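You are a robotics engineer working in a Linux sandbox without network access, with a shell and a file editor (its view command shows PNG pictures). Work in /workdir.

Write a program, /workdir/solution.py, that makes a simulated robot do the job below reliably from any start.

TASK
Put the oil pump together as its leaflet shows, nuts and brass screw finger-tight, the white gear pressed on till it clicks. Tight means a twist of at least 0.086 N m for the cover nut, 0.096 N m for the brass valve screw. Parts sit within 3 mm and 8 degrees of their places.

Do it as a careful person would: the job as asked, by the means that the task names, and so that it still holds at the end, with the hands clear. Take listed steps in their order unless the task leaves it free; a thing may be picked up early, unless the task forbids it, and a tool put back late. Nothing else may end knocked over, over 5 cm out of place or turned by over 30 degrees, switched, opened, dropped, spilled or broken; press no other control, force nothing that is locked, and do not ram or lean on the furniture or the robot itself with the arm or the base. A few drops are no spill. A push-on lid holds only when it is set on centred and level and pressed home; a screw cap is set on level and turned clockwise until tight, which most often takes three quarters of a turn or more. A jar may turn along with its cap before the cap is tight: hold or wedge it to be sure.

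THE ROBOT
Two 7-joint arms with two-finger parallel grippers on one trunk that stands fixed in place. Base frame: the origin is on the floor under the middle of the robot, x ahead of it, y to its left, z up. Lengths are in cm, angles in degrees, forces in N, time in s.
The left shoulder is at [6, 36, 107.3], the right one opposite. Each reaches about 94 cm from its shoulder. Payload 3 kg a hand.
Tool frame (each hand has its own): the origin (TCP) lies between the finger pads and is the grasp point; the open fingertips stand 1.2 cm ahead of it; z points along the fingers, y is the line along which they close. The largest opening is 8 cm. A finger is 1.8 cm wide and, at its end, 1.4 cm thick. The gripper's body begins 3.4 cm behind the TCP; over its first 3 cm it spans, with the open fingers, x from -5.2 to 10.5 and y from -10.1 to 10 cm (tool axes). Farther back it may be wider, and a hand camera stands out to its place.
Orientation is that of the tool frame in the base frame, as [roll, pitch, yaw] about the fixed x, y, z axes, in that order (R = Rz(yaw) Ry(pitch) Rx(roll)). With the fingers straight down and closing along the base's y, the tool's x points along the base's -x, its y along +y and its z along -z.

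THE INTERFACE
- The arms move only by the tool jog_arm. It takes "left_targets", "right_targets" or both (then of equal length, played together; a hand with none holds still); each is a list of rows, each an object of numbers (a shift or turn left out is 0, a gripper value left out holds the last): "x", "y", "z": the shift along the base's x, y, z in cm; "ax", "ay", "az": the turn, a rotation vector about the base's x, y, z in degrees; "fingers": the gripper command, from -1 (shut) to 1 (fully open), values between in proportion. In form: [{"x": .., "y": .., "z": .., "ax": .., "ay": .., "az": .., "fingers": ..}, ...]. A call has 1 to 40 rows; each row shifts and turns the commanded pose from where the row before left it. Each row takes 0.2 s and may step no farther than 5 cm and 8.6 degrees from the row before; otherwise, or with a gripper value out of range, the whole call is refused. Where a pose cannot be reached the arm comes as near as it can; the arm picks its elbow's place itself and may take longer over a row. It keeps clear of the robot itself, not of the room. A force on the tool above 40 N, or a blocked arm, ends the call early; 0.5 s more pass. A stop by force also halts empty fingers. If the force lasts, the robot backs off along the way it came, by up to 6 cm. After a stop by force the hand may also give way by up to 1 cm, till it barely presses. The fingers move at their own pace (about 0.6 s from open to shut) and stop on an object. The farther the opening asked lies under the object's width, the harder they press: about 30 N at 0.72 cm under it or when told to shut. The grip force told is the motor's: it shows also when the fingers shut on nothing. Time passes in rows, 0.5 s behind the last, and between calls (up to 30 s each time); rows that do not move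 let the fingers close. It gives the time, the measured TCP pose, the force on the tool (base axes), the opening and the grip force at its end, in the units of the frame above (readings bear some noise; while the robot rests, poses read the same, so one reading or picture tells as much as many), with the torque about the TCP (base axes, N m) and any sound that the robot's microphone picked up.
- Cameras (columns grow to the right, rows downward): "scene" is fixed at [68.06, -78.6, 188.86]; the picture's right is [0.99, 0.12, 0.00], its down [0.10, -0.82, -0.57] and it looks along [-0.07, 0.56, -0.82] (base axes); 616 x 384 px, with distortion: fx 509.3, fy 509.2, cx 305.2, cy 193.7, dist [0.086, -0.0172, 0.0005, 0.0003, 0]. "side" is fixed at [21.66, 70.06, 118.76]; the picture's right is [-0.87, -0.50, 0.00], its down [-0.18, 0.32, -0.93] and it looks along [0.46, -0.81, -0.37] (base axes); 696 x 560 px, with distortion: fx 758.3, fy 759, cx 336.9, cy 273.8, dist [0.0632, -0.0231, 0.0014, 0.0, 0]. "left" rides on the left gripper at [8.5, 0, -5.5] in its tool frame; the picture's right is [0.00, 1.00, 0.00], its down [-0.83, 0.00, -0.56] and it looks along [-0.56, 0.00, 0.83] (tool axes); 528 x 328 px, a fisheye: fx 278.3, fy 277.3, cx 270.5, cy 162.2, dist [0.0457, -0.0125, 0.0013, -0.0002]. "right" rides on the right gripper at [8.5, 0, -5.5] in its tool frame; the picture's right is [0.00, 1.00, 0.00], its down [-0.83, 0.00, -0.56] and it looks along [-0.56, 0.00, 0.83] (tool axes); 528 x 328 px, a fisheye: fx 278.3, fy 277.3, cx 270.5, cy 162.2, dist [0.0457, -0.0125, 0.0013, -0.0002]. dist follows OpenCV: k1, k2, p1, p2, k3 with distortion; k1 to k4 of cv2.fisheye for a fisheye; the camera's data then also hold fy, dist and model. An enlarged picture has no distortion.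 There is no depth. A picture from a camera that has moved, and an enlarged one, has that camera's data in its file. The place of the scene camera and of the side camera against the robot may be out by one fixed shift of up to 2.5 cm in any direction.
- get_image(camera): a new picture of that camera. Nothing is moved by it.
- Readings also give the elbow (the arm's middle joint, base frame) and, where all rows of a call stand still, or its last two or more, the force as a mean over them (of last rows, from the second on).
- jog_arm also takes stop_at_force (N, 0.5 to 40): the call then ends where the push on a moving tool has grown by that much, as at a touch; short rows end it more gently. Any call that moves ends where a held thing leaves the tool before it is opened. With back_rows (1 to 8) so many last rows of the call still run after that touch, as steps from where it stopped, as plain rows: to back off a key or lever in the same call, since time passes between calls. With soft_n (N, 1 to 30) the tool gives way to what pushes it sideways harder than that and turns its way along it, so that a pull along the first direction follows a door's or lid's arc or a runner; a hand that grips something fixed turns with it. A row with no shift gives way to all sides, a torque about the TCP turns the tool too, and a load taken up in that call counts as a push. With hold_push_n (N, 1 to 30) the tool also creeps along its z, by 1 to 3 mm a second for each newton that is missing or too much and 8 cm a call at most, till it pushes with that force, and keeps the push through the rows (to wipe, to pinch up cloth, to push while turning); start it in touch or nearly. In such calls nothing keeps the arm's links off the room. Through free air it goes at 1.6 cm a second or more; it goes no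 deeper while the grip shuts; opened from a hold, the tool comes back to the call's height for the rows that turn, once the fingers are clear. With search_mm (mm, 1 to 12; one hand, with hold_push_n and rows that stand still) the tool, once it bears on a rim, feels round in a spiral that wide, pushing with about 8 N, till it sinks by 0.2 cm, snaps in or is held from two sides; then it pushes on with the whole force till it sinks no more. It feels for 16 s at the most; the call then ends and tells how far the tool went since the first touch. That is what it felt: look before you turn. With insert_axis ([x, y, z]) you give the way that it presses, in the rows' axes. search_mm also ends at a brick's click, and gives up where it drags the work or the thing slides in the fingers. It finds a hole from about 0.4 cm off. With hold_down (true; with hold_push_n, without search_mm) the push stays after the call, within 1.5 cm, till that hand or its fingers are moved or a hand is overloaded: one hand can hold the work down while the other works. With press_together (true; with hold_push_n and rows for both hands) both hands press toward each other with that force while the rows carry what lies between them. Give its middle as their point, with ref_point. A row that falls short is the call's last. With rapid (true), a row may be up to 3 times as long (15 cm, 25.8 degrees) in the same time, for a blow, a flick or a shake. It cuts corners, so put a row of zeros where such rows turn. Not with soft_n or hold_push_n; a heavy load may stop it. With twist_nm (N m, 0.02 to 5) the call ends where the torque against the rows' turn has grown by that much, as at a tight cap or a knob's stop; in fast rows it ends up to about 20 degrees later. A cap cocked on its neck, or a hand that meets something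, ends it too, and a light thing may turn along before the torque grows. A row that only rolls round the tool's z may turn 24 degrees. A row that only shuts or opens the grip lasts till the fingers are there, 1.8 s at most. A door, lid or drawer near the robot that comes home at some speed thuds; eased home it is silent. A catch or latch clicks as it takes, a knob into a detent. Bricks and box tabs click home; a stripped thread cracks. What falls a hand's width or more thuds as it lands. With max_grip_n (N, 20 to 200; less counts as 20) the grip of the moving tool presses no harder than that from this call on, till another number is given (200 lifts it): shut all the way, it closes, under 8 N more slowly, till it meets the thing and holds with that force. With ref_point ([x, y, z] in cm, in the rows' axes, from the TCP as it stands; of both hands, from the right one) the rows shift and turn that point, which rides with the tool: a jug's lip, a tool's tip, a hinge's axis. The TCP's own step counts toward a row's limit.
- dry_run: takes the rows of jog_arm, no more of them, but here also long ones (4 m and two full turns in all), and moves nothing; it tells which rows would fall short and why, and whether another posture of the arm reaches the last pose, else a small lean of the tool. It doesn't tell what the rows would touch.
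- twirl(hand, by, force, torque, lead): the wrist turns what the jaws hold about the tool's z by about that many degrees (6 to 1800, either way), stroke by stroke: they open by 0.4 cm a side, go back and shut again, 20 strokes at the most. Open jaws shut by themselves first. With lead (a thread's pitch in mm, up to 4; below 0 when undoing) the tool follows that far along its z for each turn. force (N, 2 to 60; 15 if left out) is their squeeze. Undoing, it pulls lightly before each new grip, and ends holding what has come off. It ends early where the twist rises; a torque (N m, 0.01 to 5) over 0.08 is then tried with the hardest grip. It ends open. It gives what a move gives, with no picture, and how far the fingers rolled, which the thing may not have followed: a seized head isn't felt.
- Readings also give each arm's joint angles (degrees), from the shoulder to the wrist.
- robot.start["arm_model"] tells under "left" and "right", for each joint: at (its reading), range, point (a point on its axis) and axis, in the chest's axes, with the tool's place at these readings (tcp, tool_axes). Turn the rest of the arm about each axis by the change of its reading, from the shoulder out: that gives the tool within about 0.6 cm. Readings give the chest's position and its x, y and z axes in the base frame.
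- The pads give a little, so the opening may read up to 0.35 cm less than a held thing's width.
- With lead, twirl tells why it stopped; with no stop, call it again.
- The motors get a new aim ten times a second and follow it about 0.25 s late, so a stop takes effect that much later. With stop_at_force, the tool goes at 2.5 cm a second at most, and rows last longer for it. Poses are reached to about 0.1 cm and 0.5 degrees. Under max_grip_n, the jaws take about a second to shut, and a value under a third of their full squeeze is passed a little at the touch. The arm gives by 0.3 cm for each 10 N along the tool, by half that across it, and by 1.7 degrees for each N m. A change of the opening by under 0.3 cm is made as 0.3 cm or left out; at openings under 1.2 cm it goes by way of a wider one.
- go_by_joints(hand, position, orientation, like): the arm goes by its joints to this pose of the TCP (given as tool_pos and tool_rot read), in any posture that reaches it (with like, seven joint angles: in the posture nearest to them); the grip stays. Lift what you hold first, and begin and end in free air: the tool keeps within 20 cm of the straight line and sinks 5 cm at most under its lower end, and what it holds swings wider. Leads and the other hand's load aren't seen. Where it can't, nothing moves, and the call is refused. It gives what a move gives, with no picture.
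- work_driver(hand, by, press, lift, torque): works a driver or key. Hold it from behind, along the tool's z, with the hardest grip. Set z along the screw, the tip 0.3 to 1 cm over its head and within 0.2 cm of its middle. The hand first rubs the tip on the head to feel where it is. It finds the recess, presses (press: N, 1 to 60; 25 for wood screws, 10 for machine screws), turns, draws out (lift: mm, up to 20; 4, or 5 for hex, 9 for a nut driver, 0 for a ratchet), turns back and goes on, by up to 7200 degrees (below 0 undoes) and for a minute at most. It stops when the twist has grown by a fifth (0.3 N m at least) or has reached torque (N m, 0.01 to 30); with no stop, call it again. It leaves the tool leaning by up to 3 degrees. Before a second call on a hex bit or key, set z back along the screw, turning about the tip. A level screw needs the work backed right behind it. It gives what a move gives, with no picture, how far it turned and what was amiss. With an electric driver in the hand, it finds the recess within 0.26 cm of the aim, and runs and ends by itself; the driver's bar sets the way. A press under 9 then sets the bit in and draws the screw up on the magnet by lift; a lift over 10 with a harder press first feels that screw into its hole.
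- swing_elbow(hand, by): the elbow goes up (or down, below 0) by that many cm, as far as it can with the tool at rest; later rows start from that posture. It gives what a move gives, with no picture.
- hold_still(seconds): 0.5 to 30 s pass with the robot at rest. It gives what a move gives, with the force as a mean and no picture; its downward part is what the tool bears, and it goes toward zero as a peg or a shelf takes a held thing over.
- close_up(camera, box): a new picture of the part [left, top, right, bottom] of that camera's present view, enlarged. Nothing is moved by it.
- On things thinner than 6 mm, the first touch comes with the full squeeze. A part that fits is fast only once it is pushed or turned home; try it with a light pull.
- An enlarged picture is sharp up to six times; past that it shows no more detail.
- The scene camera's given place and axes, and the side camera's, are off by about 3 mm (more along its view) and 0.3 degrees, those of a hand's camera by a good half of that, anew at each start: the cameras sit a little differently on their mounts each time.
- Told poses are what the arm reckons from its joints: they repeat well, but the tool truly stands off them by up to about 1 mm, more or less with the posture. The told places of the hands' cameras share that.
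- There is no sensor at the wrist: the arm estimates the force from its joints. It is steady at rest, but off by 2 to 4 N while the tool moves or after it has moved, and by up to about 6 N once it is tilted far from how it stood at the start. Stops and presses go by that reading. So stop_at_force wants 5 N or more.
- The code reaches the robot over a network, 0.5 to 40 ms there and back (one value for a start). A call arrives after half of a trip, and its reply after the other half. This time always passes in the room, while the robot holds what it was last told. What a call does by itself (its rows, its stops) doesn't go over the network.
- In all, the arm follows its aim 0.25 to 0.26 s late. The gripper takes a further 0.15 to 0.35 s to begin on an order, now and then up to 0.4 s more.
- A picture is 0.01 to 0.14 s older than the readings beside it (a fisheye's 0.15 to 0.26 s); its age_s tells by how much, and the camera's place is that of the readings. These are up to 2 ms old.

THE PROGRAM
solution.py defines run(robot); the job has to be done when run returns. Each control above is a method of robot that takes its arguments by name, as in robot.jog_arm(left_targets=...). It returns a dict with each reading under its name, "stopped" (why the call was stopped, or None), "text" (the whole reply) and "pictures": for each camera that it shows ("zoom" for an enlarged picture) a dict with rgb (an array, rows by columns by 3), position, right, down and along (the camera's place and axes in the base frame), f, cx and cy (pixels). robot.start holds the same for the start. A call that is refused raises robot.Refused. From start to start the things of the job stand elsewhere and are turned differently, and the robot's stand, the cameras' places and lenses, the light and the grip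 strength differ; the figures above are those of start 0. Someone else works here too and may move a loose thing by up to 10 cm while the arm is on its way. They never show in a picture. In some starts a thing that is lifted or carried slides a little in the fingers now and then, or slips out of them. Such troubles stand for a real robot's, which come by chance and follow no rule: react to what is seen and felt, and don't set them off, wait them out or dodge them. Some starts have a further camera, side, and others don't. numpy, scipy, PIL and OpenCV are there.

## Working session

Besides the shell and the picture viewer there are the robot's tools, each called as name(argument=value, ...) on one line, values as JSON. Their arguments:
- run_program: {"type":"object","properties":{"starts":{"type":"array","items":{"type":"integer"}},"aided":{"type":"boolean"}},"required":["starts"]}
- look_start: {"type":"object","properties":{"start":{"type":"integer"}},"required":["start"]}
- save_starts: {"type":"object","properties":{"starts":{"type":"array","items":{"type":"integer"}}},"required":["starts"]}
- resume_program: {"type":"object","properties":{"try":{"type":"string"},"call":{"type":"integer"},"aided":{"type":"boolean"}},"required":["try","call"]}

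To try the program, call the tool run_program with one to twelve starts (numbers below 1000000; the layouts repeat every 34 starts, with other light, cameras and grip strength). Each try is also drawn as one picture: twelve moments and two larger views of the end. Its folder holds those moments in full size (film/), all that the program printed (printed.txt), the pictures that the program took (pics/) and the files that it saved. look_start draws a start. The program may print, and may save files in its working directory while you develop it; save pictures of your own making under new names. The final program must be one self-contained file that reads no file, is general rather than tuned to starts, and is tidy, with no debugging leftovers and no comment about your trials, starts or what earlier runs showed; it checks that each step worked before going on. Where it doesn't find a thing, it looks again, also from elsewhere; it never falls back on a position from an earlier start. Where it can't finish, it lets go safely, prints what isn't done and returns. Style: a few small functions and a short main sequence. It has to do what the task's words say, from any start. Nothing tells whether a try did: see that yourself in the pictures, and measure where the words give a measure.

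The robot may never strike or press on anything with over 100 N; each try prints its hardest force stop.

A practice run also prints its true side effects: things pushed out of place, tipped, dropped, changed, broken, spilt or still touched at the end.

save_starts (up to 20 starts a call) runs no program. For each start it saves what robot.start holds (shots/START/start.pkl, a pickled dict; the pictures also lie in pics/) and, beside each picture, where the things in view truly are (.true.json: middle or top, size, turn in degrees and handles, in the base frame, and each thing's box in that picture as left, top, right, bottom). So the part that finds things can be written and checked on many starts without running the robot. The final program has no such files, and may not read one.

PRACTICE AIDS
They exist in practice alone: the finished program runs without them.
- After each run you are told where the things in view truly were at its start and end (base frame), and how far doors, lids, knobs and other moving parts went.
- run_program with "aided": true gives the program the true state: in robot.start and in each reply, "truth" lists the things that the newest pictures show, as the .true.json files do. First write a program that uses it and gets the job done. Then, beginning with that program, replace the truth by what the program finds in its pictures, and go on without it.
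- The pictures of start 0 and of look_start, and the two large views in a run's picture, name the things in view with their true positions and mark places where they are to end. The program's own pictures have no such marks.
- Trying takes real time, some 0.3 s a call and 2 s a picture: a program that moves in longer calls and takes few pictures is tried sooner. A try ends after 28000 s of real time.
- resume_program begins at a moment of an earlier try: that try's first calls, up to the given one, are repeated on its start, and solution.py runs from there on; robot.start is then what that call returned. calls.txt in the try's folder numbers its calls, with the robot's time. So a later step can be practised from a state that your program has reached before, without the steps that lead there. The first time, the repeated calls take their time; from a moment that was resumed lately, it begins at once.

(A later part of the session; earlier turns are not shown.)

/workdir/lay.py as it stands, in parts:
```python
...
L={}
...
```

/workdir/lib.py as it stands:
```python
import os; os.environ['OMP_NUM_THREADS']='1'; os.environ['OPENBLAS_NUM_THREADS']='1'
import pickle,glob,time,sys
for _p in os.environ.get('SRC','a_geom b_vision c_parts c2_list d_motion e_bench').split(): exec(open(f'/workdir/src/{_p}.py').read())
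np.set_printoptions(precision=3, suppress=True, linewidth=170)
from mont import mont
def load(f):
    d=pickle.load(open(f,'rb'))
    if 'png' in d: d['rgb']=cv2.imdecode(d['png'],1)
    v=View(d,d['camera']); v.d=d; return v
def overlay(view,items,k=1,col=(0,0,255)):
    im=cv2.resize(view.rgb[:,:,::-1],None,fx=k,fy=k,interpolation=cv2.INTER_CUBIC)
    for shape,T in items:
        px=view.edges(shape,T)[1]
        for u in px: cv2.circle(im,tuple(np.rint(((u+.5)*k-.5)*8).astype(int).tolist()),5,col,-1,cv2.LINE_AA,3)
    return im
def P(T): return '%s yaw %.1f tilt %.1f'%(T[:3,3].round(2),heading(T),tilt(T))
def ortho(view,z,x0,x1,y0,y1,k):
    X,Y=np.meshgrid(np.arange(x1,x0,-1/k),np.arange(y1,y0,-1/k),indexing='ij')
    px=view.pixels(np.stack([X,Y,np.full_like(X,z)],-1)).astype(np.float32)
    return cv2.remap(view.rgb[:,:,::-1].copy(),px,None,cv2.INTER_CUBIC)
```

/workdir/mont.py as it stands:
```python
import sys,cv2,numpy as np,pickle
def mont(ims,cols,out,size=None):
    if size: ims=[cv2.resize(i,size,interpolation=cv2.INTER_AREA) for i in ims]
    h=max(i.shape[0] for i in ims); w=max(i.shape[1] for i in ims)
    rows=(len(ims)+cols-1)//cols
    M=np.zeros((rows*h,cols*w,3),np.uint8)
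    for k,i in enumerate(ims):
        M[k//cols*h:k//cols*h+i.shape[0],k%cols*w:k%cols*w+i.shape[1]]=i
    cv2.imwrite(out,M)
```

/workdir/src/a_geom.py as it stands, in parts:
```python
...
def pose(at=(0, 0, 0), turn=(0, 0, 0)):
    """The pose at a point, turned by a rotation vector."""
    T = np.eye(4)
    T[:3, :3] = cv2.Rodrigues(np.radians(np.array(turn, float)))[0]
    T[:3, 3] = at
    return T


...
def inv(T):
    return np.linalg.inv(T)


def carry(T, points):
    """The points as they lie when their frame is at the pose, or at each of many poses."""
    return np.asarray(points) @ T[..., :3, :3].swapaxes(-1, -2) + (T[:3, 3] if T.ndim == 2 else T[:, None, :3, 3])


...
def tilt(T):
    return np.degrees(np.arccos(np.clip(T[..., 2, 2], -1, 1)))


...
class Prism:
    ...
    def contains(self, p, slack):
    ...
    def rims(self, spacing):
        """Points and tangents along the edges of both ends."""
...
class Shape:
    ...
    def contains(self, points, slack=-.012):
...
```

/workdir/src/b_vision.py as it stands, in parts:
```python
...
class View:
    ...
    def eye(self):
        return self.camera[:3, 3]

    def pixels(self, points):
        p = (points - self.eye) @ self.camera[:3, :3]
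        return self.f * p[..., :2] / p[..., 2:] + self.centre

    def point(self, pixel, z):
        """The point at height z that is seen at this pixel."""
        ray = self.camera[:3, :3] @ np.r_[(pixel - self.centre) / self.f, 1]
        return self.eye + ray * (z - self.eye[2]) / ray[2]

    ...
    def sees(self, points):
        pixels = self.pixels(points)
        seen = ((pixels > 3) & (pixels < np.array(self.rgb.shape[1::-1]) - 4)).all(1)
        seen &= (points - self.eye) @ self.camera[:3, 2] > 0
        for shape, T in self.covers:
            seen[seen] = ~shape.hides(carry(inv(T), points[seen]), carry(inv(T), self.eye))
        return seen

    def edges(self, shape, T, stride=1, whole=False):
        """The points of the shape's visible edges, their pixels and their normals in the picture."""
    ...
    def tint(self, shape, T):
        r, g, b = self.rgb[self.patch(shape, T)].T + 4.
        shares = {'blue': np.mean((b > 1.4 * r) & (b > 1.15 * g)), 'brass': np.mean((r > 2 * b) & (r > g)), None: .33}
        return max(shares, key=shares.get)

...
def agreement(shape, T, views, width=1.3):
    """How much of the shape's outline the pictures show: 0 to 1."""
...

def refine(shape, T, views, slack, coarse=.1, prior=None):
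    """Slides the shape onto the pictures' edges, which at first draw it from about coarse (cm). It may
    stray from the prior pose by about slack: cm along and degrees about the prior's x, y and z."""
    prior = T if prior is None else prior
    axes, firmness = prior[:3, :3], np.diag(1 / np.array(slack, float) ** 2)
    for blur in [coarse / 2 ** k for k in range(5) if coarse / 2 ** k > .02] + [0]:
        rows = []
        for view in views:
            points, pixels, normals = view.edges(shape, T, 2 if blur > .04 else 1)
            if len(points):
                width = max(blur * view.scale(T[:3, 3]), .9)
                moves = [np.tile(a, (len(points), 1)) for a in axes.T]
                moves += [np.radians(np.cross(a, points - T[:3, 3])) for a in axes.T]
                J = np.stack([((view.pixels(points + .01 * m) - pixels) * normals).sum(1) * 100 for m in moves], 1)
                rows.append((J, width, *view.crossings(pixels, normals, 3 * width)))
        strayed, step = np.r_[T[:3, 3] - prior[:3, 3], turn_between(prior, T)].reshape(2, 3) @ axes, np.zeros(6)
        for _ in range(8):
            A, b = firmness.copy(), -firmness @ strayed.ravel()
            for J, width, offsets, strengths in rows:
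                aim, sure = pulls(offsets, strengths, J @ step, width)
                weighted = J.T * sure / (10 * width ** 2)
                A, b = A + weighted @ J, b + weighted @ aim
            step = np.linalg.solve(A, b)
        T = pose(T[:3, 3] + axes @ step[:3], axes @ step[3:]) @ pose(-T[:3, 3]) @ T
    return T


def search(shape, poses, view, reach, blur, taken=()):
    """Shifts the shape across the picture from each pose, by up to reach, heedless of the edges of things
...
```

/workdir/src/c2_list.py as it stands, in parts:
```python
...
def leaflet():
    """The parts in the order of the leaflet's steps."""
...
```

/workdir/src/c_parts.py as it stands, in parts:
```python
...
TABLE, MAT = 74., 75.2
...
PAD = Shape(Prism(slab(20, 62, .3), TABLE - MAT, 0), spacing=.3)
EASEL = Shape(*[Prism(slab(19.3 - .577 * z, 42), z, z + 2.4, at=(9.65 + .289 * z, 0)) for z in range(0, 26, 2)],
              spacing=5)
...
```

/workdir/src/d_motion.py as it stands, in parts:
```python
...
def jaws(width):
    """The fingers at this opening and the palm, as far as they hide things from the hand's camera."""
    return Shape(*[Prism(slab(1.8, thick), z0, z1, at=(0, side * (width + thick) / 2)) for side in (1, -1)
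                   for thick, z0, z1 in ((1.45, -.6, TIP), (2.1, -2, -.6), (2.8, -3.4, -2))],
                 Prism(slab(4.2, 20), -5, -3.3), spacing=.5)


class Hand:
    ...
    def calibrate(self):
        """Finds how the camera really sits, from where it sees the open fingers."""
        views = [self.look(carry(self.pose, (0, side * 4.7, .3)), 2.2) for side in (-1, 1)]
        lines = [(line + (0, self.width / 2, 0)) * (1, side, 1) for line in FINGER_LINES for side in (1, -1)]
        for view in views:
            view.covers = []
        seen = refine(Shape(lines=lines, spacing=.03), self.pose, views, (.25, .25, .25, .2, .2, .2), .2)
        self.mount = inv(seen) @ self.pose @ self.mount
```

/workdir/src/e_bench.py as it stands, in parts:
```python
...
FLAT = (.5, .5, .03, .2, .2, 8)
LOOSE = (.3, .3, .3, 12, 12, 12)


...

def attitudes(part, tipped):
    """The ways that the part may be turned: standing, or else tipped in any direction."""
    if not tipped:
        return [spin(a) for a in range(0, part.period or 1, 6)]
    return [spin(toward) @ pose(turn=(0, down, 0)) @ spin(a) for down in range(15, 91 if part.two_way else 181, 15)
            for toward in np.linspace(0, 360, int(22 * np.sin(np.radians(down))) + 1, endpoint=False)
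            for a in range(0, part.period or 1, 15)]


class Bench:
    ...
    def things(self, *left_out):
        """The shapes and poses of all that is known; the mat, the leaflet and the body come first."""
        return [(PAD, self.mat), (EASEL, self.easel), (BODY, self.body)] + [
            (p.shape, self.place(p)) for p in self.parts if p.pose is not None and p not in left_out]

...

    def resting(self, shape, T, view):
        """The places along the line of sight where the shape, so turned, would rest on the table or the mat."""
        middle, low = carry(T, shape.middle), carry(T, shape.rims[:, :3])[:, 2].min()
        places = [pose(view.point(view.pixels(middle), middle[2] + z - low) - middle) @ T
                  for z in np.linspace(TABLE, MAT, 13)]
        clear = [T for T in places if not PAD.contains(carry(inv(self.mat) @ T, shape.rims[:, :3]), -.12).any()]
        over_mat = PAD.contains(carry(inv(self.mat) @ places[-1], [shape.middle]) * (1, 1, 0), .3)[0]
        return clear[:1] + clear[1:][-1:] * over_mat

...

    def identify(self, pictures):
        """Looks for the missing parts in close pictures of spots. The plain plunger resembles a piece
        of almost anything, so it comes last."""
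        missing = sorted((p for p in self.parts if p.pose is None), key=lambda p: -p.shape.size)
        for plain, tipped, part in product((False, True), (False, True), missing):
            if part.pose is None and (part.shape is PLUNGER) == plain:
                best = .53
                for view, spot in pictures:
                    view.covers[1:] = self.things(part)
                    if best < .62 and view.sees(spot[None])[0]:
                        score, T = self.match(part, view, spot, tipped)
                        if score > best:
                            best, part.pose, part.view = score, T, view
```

```bash
cd /workdir; sed -i 's/return clear\[:1\] + clear\[1:\]\[-1:\] \* over_mat/return clear[:1] + (clear[1:][-1:] if over_mat else [])/' src/e_bench.py; (python3 e9.py 0 1 7 14 18 23 >o1 2>&1 & python3 e9.py 24 29 30 31 32 4 >o2 2>&1; wait); cat o1 o2
```

```text
0
33 s
   cover nut err [ 0.31  0.05 -0.26] tilt 101/102 [array([0.26, 0.24, 0.24]), array([0.62, 0.39, 0.26])]
1
25 s
   drive gear err [ 0.01 -0.07 -0.  ] tilt 15/15 [array([0.31, 0.18, 0.18]), array([0.77])]
7
56 s
   inner rotor err [ 0.3   0.03 -0.23] tilt 90/90 [array([0.26, 0.17, 0.  ]), array([0.77, 0.  , 0.  ])]
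   cover nut err [ 0.14 -0.2  -0.03] tilt 0/0 [array([0.67, 0.6 , 0.21]), array([], dtype=float64)]
14
58 s
   outer rotor err [ 0.16 -0.03 -0.19] tilt 18/19 [array([0.26, 0.19, 0.17]), array([0.67, 0.59, 0.56])]
   drive gear err [ 0.03  0.04 -0.02] tilt 18/18 [array([0.18, 0.15, 0.13]), array([0.79])]
18
49 s
   cover err [-0.04 -0.   -0.03] tilt 11/12 [array([0.44, 0.44, 0.43]), array([0.66])]
23
67 s
   inner rotor err [ 0.07  0.05 -0.42] tilt 93/90 [array([0.31, 0.25, 0.21]), array([0.66, 0.  , 0.  ])]
24
27 s
   drive gear err [ 0.01 -0.02 -0.  ] tilt 15/14 [array([0.33, 0.14, 0.14]), array([0.77])]
   relief plunger err [-21.59 -43.57   0.3 ] tilt 0/90 [array([0.54, 0.38, 0.26]), array([], dtype=float64)]
29
92 s
   outer rotor err [ 0.06 -0.01 -0.03] tilt 30/30 [array([0.27, 0.15, 0.14]), array([0.75, 0.59, 0.57])]
   MISSING inner rotor [array([0.22, 0.  , 0.  ]), array([0, 0, 0])]
30
63 s
   cover nut err [12.01 -1.82 -0.04] tilt 52/0 [array([0.28, 0.23, 0.22]), array([0.64, 0.52, 0.48])]
31
102 s
   MISSING cover nut [array([0.25, 0.22, 0.21]), array([0.53, 0.49, 0.48])]
32
58 s
   inner rotor err [ 0.02 -0.03 -0.17] tilt 45/45 [array([0.28, 0.24, 0.22]), array([0.8, 0. , 0. ])]
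4
21 s
```

```bash
cd /workdir; python3 - <<'E'
s=open('src/b_vision.py').read()
s=s.replace('''def refine(shape, T, views, slack, coarse=.1, prior=None):
    """Slides the shape onto the pictures' edges, which at first draw it from about coarse (cm). It may
    stray from the prior pose by about slack: cm along and degrees about the prior's x, y and z."""
    prior = T if prior is None else prior
    axes, firmness = prior[:3, :3], np.diag(1 / np.array(slack, float) ** 2)''','''def refine(shape, T, views, slack, coarse=.1, frame=np.eye(4)):
    """Slides the shape onto the pictures' edges, which at first draw it from about coarse (cm). It may
    stray from its pose by about slack: cm along and degrees about the frame's x, y and z."""
    prior, axes, firmness = T, frame[:3, :3], np.diag(1 / np.array(slack, float) ** 2)''')
s=s.replace("20, 20, 0)","20, 20, 0)")
s=s.replace("(.25, .25, .25, .2, .2, .2), .2)","(.25, .25, .25, .2, .2, .2), .2)")
open('src/b_vision.py','w').write(s)
s=open('src/e_bench.py').read()
a=s.index('    def resting('); b=s.index('    def identify(')
s=s[:a]+'''    def possible(self, part, T):
        """Whether the part could be there: on the table or the mat, and not inside anything."""
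        points = carry(T, np.r_[part.shape.rims[::3, :3], [part.shape.middle]])
        under = carry(inv(self.mat), points[-1:]) * (1, 1, 0)
        inside = [shape.contains(carry(inv(C), points), -.3 if shape is PAD else -.1).mean()
                  for shape, C in self.things(part) if shape is not EASEL]
        return max(inside) < .03 and (points[:, 2].min() < MAT - .5 or PAD.contains(under, .3)[0])

    def match(self, part, view, spot, tipped):
        """How well the part fits what the picture shows near the spot, and in which pose."""
        shape, blur = part.shape, .06 + .02 * part.shape.size
        poses = [lay(shape, pose(spot) @ R @ pose(-shape.middle), view, MAT) for R in attitudes(part, tipped)]
        guesses = search(shape, poses, view, 1.5 + .45 * shape.size, blur, view.covers[3:])
        fits = [(0, None)]
        for T, level in product(guesses[:10 if tipped else 2], (TABLE, MAT)):
            for slack in (LOOSE, LOOSE, LYING) if tipped else (FLAT,):
                T = refine(shape, lay(shape, T, view, level), [view], slack, 1.5 * blur if slack != LYING else .05)
            shown = view.sees(view.edges(shape, T, whole=True)[0]).mean()
            if shown > .45 and view.tint(shape, T) == part.tint and self.possible(part, T):
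                fits.append((agreement(shape, T, [view]) - .1 * (1 - shown), T))
        return max(fits, key=lambda fit: fit[0])

'''+s[b:]
s=s.replace('''LOOSE = (.3, .3, .3, 12, 12, 12)
''','''LYING = (.3, .3, .03, 3, 3, 3)
LOOSE = (.3, .3, .3, 12, 12, 12)
''')
s=s.replace('''def attitudes(''','''def lay(shape, T, view, level):
    """Shifts the shape along the line of sight till its lowest point is at that level."""
    middle, low = carry(T, shape.middle), carry(T, shape.rims[:, :3])[:, 2].min()
    return pose(view.point(view.pixels(middle), middle[2] + level - low) - middle) @ T


def attitudes(''')
open('src/e_bench.py','w').write(s)
E
cat > e10.py <<'E'
from lib import *
import lay as LY
ims=[]
for s,name in ((30,'cover nut'),(31,'cover nut'),(0,'cover nut'),(24,'relief plunger')):
    d=f'runs/017_start{s}'
    b=Bench(load(glob.glob(d+'/*_wide.pkl')[0]))
    t=max([t for t in LY.L[s] if t['name']==name],key=lambda t:t['tilt'])
    vs=[load(f) for f in glob.glob(d+'/*_z.pkl')]
    v=min(vs,key=lambda v:np.linalg.norm(v.d['p']-t['centre'])); v.covers=[(jaws(8),v.d['tool'])]+b.things()
    p=[p for p in b.parts if p.name==name][0]
    t0=time.time(); sc,T=b.match(p,v,v.d['p'],True); print(sc,P(T),carry(T,p.shape.middle)-t['centre'],time.time()-t0)
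    u=(v.pixels(np.array(t['centre']))*3).astype(int).clip(230,528*3-230)
    for it in ([],[(p.shape,T)]): ims.append(overlay(v,it,3)[u[1]-230:u[1]+230,u[0]-230:u[0]+230])
mont(ims,4,'v/a.png')
E
python3 e10.py
```

```text
0.49067612630392665 [ 66.27 -14.53  74.86] yaw -109.0 tilt 94.8 [ 0.013 -0.028  0.11 ] 3.4528443813323975
0.5086787070020341 [56.08 -0.96 74.96] yaw -137.7 tilt 103.5 [0.034 0.023 0.124] 3.213712692260742
0.6181620066716381 [ 83.33 -35.4   74.87] yaw -27.5 tilt 101.3 [ 0.127  0.051 -0.044] 3.728663682937622
0.7098307537047392 [72.91 27.96 74.61] yaw -108.2 tilt 90.0 [0.049 0.001 0.008] 1.623772382736206
```

View /workdir/v/a.png

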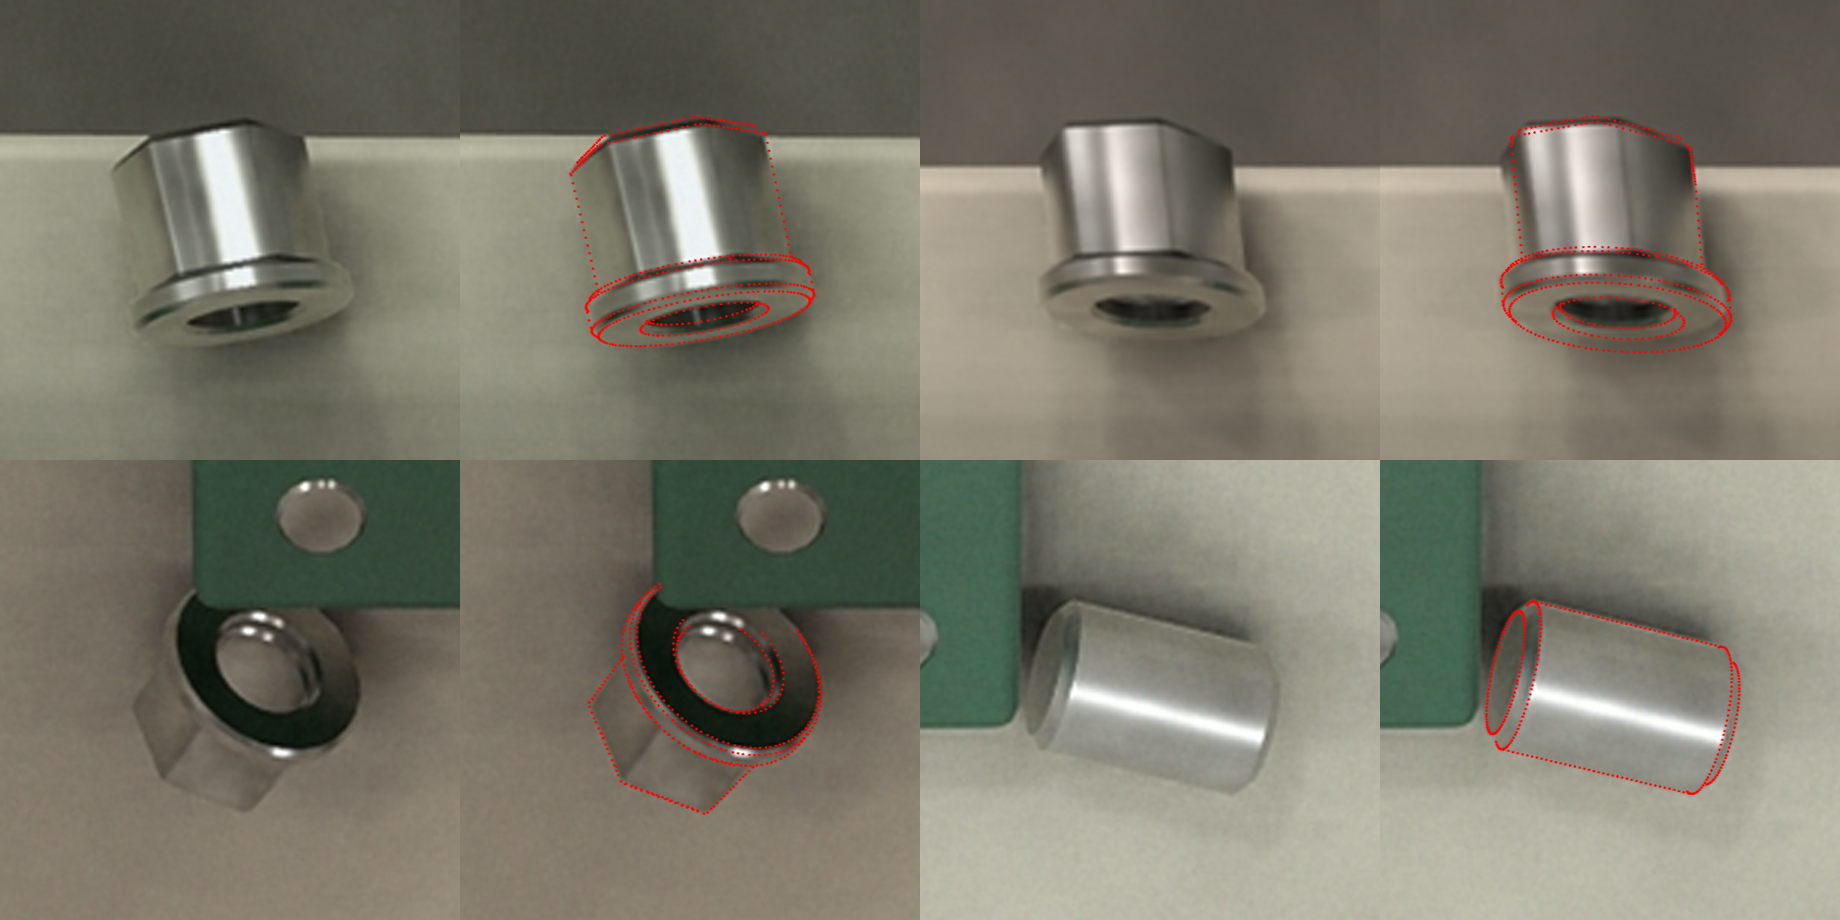

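```bash
cd /workdir; cat > e11.py <<'E'
from lib import *
import lay as LY
out=[]
for s in map(int,sys.argv[2:]):
    d=f'runs/017_start{s}'
    b=Bench(load(glob.glob(d+'/*_wide.pkl')[0]))
    pics=[]
    for f in sorted(glob.glob(d+'/*_z.pkl')):
        v=load(f); v.covers=[(jaws(8),v.d['tool'])]; pics.append((v,v.d['p']+(0,0,.05)))
    m0=b.match; b.match=lambda p,v,sp,t: (0,None) if t else m0(p,v,sp,t)
    b.identify(pics)
    for name in ('cover nut','relief plunger'):
      p=[q for q in leaflet() if q.name==name][0]
      for v,sp in pics:
        v.covers[1:]=b.things()
        if v.sees(sp[None])[0]:
            sc,T=m0(p,v,sp,True)
            if sc>.4:
                u=(v.pixels(carry(T,p.shape.middle))*2).astype(int).clip(120,528*2-120)
                im=overlay(v,[(p.shape,T)],2)[u[1]-120:u[1]+120,u[0]-120:u[0]+120].copy(); cv2.putText(im,'%d %.2f t%.0f'%(s,sc,tilt(T)),(3,14),0,.55,(255,0,255),2)
                out.append((sc,im))
pickle.dump(out,open(sys.argv[1],'wb'))
E
(python3 e11.py r1.pkl 0 4 30 & python3 e11.py r2.pkl 31 24 7; wait); python3 - <<'E'
from lib import *
r=pickle.load(open('r1.pkl','rb'))+pickle.load(open('r2.pkl','rb'))
r.sort(key=lambda a:-a[0]); print(len(r)); mont([a[1] for a in r[:32]],8,'v/a.png')
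E
```

```text
104
```

View /workdir/v/a.png

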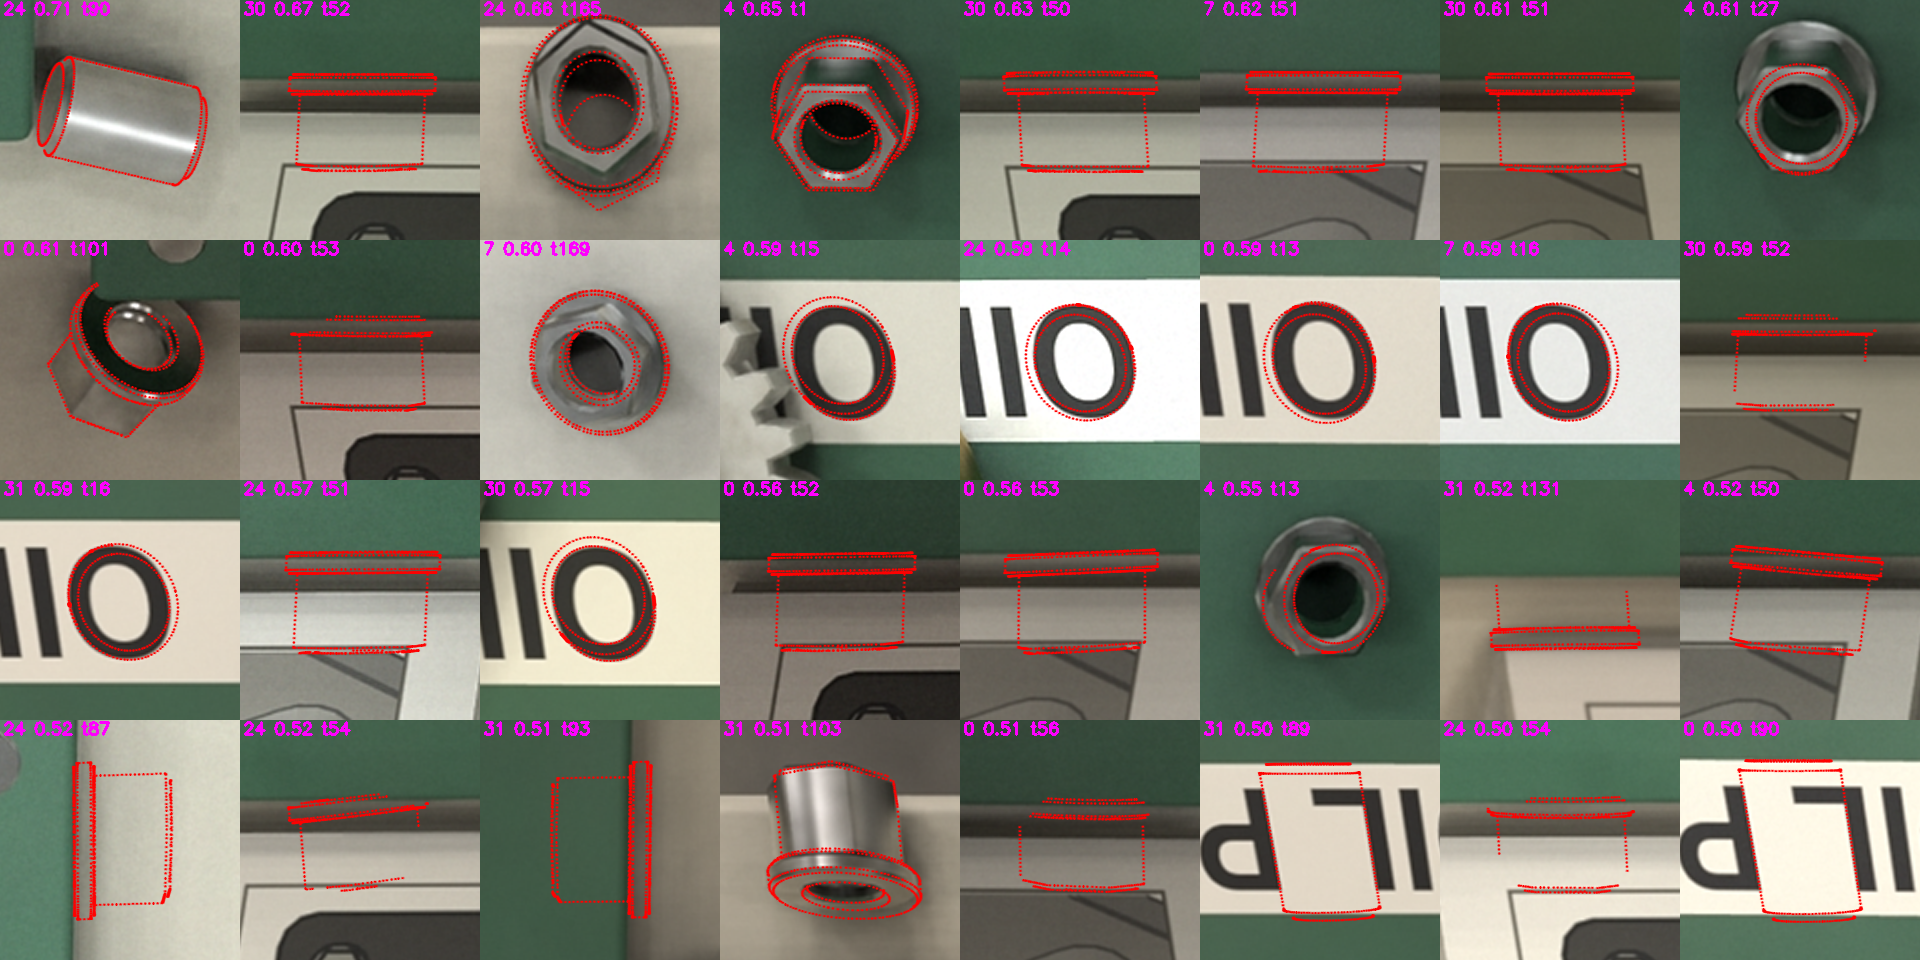

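```bash
cd /workdir && ls && wc -l src/* && cat src/a_geom.py src/b_vision.py
```

```text
ba.py
base.py
build.py
core.py
dev.py
e1.py
e10.py
e11.py
e2.py
e3.py
e4.py
e5.py
e6.py
e7.py
e8.py
e9.py
fit1.py
fit2.py
fit3.py
fit4.py
lay.py
lib.py
m.py
mont.py
mounts0.pkl
o1
o2
pics
r1.pkl
r2.pkl
runs
shots
showstarts.py
showstarts2.py
solution.py
src
src_old1
start0
starts.txt
v
  164 src/a_geom.py
  159 src/b_vision.py
   36 src/c2_list.py
   41 src/c_parts.py
  101 src/d_motion.py
  109 src/e_bench.py
   49 src/t1.py
   31 src/t2.py
   27 src/t3.py
   21 src/t4.py
   55 src/t5.py
   27 src/t_common.py
  820 total
from dataclasses import dataclass
from functools import cached_property
from itertools import product

import cv2
import numpy as np
from scipy.spatial.transform import Rotation

# ---------------------------------------------------------------- poses (4 x 4, cm and degrees)

UP = np.array([0., 0., 1.])


def pose(at=(0, 0, 0), turn=(0, 0, 0)):
    """The pose at a point, turned by a rotation vector."""
    T = np.eye(4)
    T[:3, :3] = cv2.Rodrigues(np.radians(np.array(turn, float)))[0]
    T[:3, 3] = at
    return T


def spin(degrees):
    return pose(turn=(0, 0, degrees))


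def inv(T):
    return np.linalg.inv(T)


def carry(T, points):
    """The points as they lie when their frame is at the pose, or at each of many poses."""
    return np.asarray(points) @ T[..., :3, :3].swapaxes(-1, -2) + (T[:3, 3] if T.ndim == 2 else T[:, None, :3, 3])


def turn_between(A, B):
    """The rotation vector, in base axes, that turns A into B."""
    return Rotation.from_matrix(B[:3, :3] @ A[:3, :3].T).as_rotvec(degrees=True)


def tilt(T):
    return np.degrees(np.arccos(np.clip(T[..., 2, 2], -1, 1)))


def heading(T):
    return np.degrees(np.arctan2(T[..., 1, 0] - T[..., 0, 1], T[..., 0, 0] + T[..., 1, 1]))


def wrap(degrees, period=360):
    return (degrees + period / 2) % period - period / 2


def unit(v):
    return v / np.maximum(np.linalg.norm(v, axis=-1, keepdims=True), 1e-9)


def lattice(*axes):
    return np.stack(np.meshgrid(*axes, indexing='ij'), -1)


# ---------------------------------------------------------------- shapes, built of bevelled prisms

ANGLES = np.radians(np.arange(360))
RAYS = np.stack([np.cos(ANGLES), np.sin(ANGLES)], 1)


def disc(diameter):
    return np.full(360, diameter / 2)


def polygon(sides, across_flats):
    """A regular polygon with a flat facing x."""
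    return across_flats / 2 / np.cos(wrap(ANGLES, 2 * np.pi / sides))


def hull(*circles):
    """The convex hull of circles (x, y, radius)."""
    support = np.max([RAYS @ (x, y) + r for x, y, r in circles], 0)
    return np.min(support / np.maximum(RAYS @ RAYS.T, 1e-6), 1)


def slab(x, y, corner=0.):
    return hull(*[(i * (x / 2 - corner), j * (y / 2 - corner), corner) for i in (-1, 1) for j in (-1, 1)])


def lobed(count, *harmonics):
    """An outline with one of its lobes toward x."""
    return sum(a * np.cos(k * count * ANGLES) for k, a in enumerate(harmonics))


class Prism:
    """An outline (its radius at each degree) drawn out along z: a solid, or a hole in the solids."""

    def __init__(self, radii, z0, z1, bevel=(0, 0), at=(0, 0), hole=False):
        self.radii, self.z0, self.z1, self.bevel, self.hole = radii, z0, z1, bevel, hole
        self.at = np.array(at, float)
        self.outline = radii[:, None] * RAYS + self.at
        self.tangent = unit(np.roll(self.outline, -1, 0) - np.roll(self.outline, 1, 0))
        self.normal = self.tangent[:, ::-1] * (1, -1)
        self.slant = (-1 if hole else 1) / np.maximum((self.normal * RAYS).sum(1), .5)

    def contains(self, p, slack):
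        x, y, z = p[:, 0] - self.at[0], p[:, 1] - self.at[1], p[:, 2]
        rho = np.hypot(x, y)
        inside = (z > self.z0 - slack) & (z < self.z1 + slack) & (rho < self.radii.max() + .3)
        near = np.flatnonzero(inside)
        i = np.rint(np.degrees(np.arctan2(y[near], x[near]))).astype(int) % 360
        cut = np.maximum(self.bevel[0] - (z[near] - self.z0), self.bevel[1] - (self.z1 - z[near])).clip(0)
        inside[near] = rho[near] < self.radii[i] - cut * self.slant[i] + slack * np.abs(self.slant[i])
        return inside

    def rims(self, spacing):
        """Points and tangents along the edges of both ends."""
        run = np.cumsum(np.linalg.norm(self.outline - np.roll(self.outline, 1, 0), axis=1))
        i = np.unique(np.searchsorted(run, np.arange(0, run[-1], spacing)))
        low, high = self.bevel
        for z, cut in sorted({(self.z0, low), (self.z0 + low, 0), (self.z1 - high, 0), (self.z1, high)}):
            xy = self.outline[i] - (cut * self.slant[i])[:, None] * RAYS[i]
            yield np.c_[xy, np.full(len(i), z), self.tangent[i], np.zeros(len(i))]

    def flanks(self, eye, spacing):
        """Points and tangents along the lines where the side turns away from the eye."""
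        facing = ((eye[:2] - self.outline) * self.normal).sum(1) > 0
        z = np.arange(self.z0 + self.bevel[0] + spacing / 2, self.z1 - self.bevel[1], spacing)
        for i in np.flatnonzero(facing != np.roll(facing, 1)):
            yield np.c_[np.tile(self.outline[i], (len(z), 1)), z, np.tile(UP, (len(z), 1))]


class Shape:
    """Solid prisms less the holes that follow them, and further edges given as lines (from, to)."""

    def __init__(self, *prisms, spacing=.1, lines=()):
        self.prisms, self.spacing = prisms, spacing
        rims = [rim for p in prisms for rim in p.rims(spacing)]
        for a, b in np.array(lines, float):
            count = int(np.linalg.norm(b - a) / spacing) + 1
            rims.append(np.c_[np.linspace(a, b, count), np.tile(unit(b - a), (count, 1))])
        self.rims = np.concatenate(rims)
        self.box = np.array([self.rims[:, :3].min(0), self.rims[:, :3].max(0)])
        self.middle, self.size = self.box.mean(0), np.ptp(self.box, axis=0).max()

    def contains(self, points, slack=-.012):
        inside = np.zeros(len(points), bool)
        for p in self.prisms:
            if p.hole:
                inside[inside] = ~p.contains(points[inside], -slack)
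            else:
                inside |= p.contains(points, slack)
        return inside

    def hides(self, points, eye):
        way = unit(eye - points) + 1e-9
        walls = (self.box[:, None] - points) / way
        near, far = walls.min(0).max(1).clip(.04), walls.max(0).min(1)
        hidden = near < far
        steps = near[hidden, None] + (far - near)[hidden, None] * np.linspace(0, 1, 14) ** 2
        rays = points[hidden, None] + way[hidden, None] * steps[..., None]
        hidden[hidden] = self.contains(rays.reshape(-1, 3)).reshape(-1, 14).any(1)
        return hidden

    def edges(self, eye, stride=1):
        """The edge points and tangents seen from the eye, all in the shape's own frame."""
        flanks = [line for p in self.prisms for line in p.flanks(eye, self.spacing)]
        edges = np.concatenate([self.rims] + flanks)[::stride]
        return edges[~self.hides(edges[:, :3], eye)]


# ---------------------------------------------------------------- fitting shapes to pictures

class View:
    """An enlarged (distortion-free) picture with its camera's pose and its colour gradients."""

    def __init__(self, picture, camera, covers=()):
        self.camera = camera
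        self.f, self.centre = picture['f'], np.array([picture['cx'], picture['cy']])
        self.rgb, self.covers = picture['rgb'], list(covers)
        smooth = cv2.GaussianBlur(np.sqrt(self.rgb.astype(np.float32) + 6), (0, 0), .9)
        self.gx, self.gy = (cv2.Sobel(smooth, -1, *d, scale=1 / 8) for d in ((1, 0), (0, 1)))

    @property
    def eye(self):
        return self.camera[:3, 3]

    def pixels(self, points):
        p = (points - self.eye) @ self.camera[:3, :3]
        return self.f * p[..., :2] / p[..., 2:] + self.centre

    def point(self, pixel, z):
        """The point at height z that is seen at this pixel."""
        ray = self.camera[:3, :3] @ np.r_[(pixel - self.centre) / self.f, 1]
        return self.eye + ray * (z - self.eye[2]) / ray[2]

    def sample(self, image, points):
        return cv2.remap(image, self.pixels(points).astype(np.float32), None, cv2.INTER_LINEAR)

    def scale(self, point):
        """Pixels to the centimetre at this point."""
        return self.f / np.linalg.norm(point - self.eye)

    def sees(self, points):
        pixels = self.pixels(points)
        seen = ((pixels > 3) & (pixels < np.array(self.rgb.shape[1::-1]) - 4)).all(1)
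        seen &= (points - self.eye) @ self.camera[:3, 2] > 0
        for shape, T in self.covers:
            seen[seen] = ~shape.hides(carry(inv(T), points[seen]), carry(inv(T), self.eye))
        return seen

    def edges(self, shape, T, stride=1, whole=False):
        """The points of the shape's visible edges, their pixels and their normals in the picture."""
        edges = shape.edges(carry(inv(T), self.eye), stride)
        points, tangents = carry(T, edges[:, :3]), edges[:, 3:] @ T[:3, :3].T
        pixels = self.pixels(points)
        along = unit(self.pixels(points + .01 * tangents) - pixels)
        seen = slice(None) if whole else self.sees(points)
        return points[seen], pixels[seen], along[seen, ::-1] * (1, -1)

    def patch(self, shape, T):
        """The pixels within the shape's outer bounds."""
        mask = np.zeros(self.rgb.shape[:2], np.uint8)
        bounds = cv2.convexHull(self.pixels(carry(T, shape.rims[:, :3])).clip(-3e3, 3e3).astype(np.int32))
        return cv2.fillConvexPoly(mask, bounds, 1) > 0

    def tint(self, shape, T):
        r, g, b = self.rgb[self.patch(shape, T)].T + 4.
        shares = {'blue': np.mean((b > 1.4 * r) & (b > 1.15 * g)), 'brass': np.mean((r > 2 * b) & (r > g)), None: .33}
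        return max(shares, key=shares.get)

    @cached_property
    def tensor(self):
        return [(a * b).sum(2) for a, b in ((self.gx, self.gx), (self.gy, self.gy), (self.gx, self.gy))]

    @cached_property
    def gaps(self):
        """For each of eight directions, how far each pixel is from an edge that runs that way."""
        xx, yy, xy = self.tensor
        angle, steep = np.arctan2(2 * xy, xx - yy) / 2, np.sqrt(xx + yy) * 100
        least = max(10, 2.5 * np.median(steep))
        slopes = [(steep * part(angle)).astype(np.int16) for part in (np.cos, np.sin)]
        lines = cv2.Canny(*slopes, least, 1.6 * least, L2gradient=True) > 0
        others = [~lines | (np.abs(wrap(np.degrees(angle) - k * 22.5, 180)) > 20) for k in range(8)]
        return np.array([cv2.distanceTransform(other.astype(np.uint8), cv2.DIST_L2, 3) for other in others])

    def corners(self, blur):
        """How strongly edges of different directions meet near each pixel."""
        xx, yy, xy = (cv2.GaussianBlur(t, (0, 0), blur) for t in self.tensor)
        return np.sqrt(((xx + yy) / 2 - np.hypot((xx - yy) / 2, xy)).clip(0))

    def crossings(self, pixels, normals, reach):
        """The offsets and strengths of the picture's edges that cross each normal."""
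        s = np.arange(-int(reach) - 2, int(reach) + 3, dtype=float)
        at = (pixels[:, None] + s[:, None] * normals[:, None]).astype(np.float32)
        gx, gy = (cv2.remap(g, at, None, cv2.INTER_LINEAR) for g in (self.gx, self.gy))
        nx, ny = normals[:, :1, None], normals[:, 1:, None]
        across, along = np.linalg.norm(gx * nx + gy * ny, axis=2), np.linalg.norm(gx * ny - gy * nx, axis=2)
        a, g, b = across[:, :-2], across[:, 1:-1], across[:, 2:]
        peak = (g > a) & (g >= b) & (g > 2 * along[:, 1:-1])
        return s[1:-1] + peak * .5 * (a - b) / np.minimum(a - 2 * g + b, -1e-6), peak * g ** 2 / (g ** 2 + .15 ** 2)


def agreement(shape, T, views, width=1.3):
    """How much of the shape's outline the pictures show: 0 to 1."""
    hits = [np.zeros(20)]
    for view in views:
        _, pixels, normals = view.edges(shape, T)
        if len(pixels):
            offsets, strengths = view.crossings(pixels, normals, 3 * width)
            hits.append((strengths * np.exp(-.5 * (offsets / width) ** 2)).max(1))
    return np.concatenate(hits).mean()


def pulls(offsets, strengths, moved, width):
    """Where the nearby edges draw each outline point, and how surely."""
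    w = strengths * np.exp(-.5 * ((offsets - moved[:, None]) / width) ** 2)
    total = w.sum(1)
    return (w * offsets).sum(1) / (total + 1e-9), total / (total + .15)


def refine(shape, T, views, slack, coarse=.1, frame=np.eye(4)):
    """Slides the shape onto the pictures' edges, which at first draw it from about coarse (cm). It may
    stray from its pose by about slack: cm along and degrees about the frame's x, y and z."""
    prior, axes, firmness = T, frame[:3, :3], np.diag(1 / np.array(slack, float) ** 2)
    for blur in [coarse / 2 ** k for k in range(5) if coarse / 2 ** k > .02] + [0]:
        rows = []
        for view in views:
            points, pixels, normals = view.edges(shape, T, 2 if blur > .04 else 1)
            if len(points):
                width = max(blur * view.scale(T[:3, 3]), .9)
                moves = [np.tile(a, (len(points), 1)) for a in axes.T]
                moves += [np.radians(np.cross(a, points - T[:3, 3])) for a in axes.T]
                J = np.stack([((view.pixels(points + .01 * m) - pixels) * normals).sum(1) * 100 for m in moves], 1)
                rows.append((J, width, *view.crossings(pixels, normals, 3 * width)))
        strayed, step = np.r_[T[:3, 3] - prior[:3, 3], turn_between(prior, T)].reshape(2, 3) @ axes, np.zeros(6)
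        for _ in range(8):
            A, b = firmness.copy(), -firmness @ strayed.ravel()
            for J, width, offsets, strengths in rows:
                aim, sure = pulls(offsets, strengths, J @ step, width)
                weighted = J.T * sure / (10 * width ** 2)
                A, b = A + weighted @ J, b + weighted @ aim
            step = np.linalg.solve(A, b)
        T = pose(T[:3, 3] + axes @ step[:3], axes @ step[3:]) @ pose(-T[:3, 3]) @ T
    return T


def search(shape, poses, view, reach, blur, taken=()):
    """Shifts the shape across the picture from each pose, by up to reach, heedless of the edges of things
    that are taken already. Gives the best places first."""
    scale = view.scale(poses[0][:3, 3])
    step = max(1, int(blur * scale))
    n = int(reach * scale / step) + 1
    near = np.exp(-.5 * (view.gaps[:, ::step, ::step] / (blur * scale)) ** 2)
    for thing in taken:
        near[:, view.patch(*thing)[::step, ::step]] = .2
    near = np.pad(near, ((0, 0), (2 * n, 2 * n), (2 * n, 2 * n)), constant_values=.2)
    windows = np.lib.stride_tricks.sliding_window_view(near, (2 * n + 1, 2 * n + 1), (1, 2))
    found = []
    for T in poses:
        _, pixels, normals = view.edges(shape, T, len(shape.rims) // 250 + 1, whole=True)
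        column, row = (np.rint(pixels / step).astype(int) + n).clip(0, np.array(windows.shape[2:0:-1]) - 1).T
        direction = np.rint(np.degrees(np.arctan2(normals[:, 1], normals[:, 0])) / 22.5).astype(int) % 8
        scores = windows[direction, row, column].mean(0)
        shift = (np.array(np.unravel_index(scores.argmax(), scores.shape))[::-1] - n) * step
        middle = carry(T, shape.middle)
        found.append((scores.max(), pose(view.point(view.pixels(middle) + shift, middle[2]) - middle) @ T))
    return [T for _, T in sorted(found, key=lambda f: -f[0])]
```

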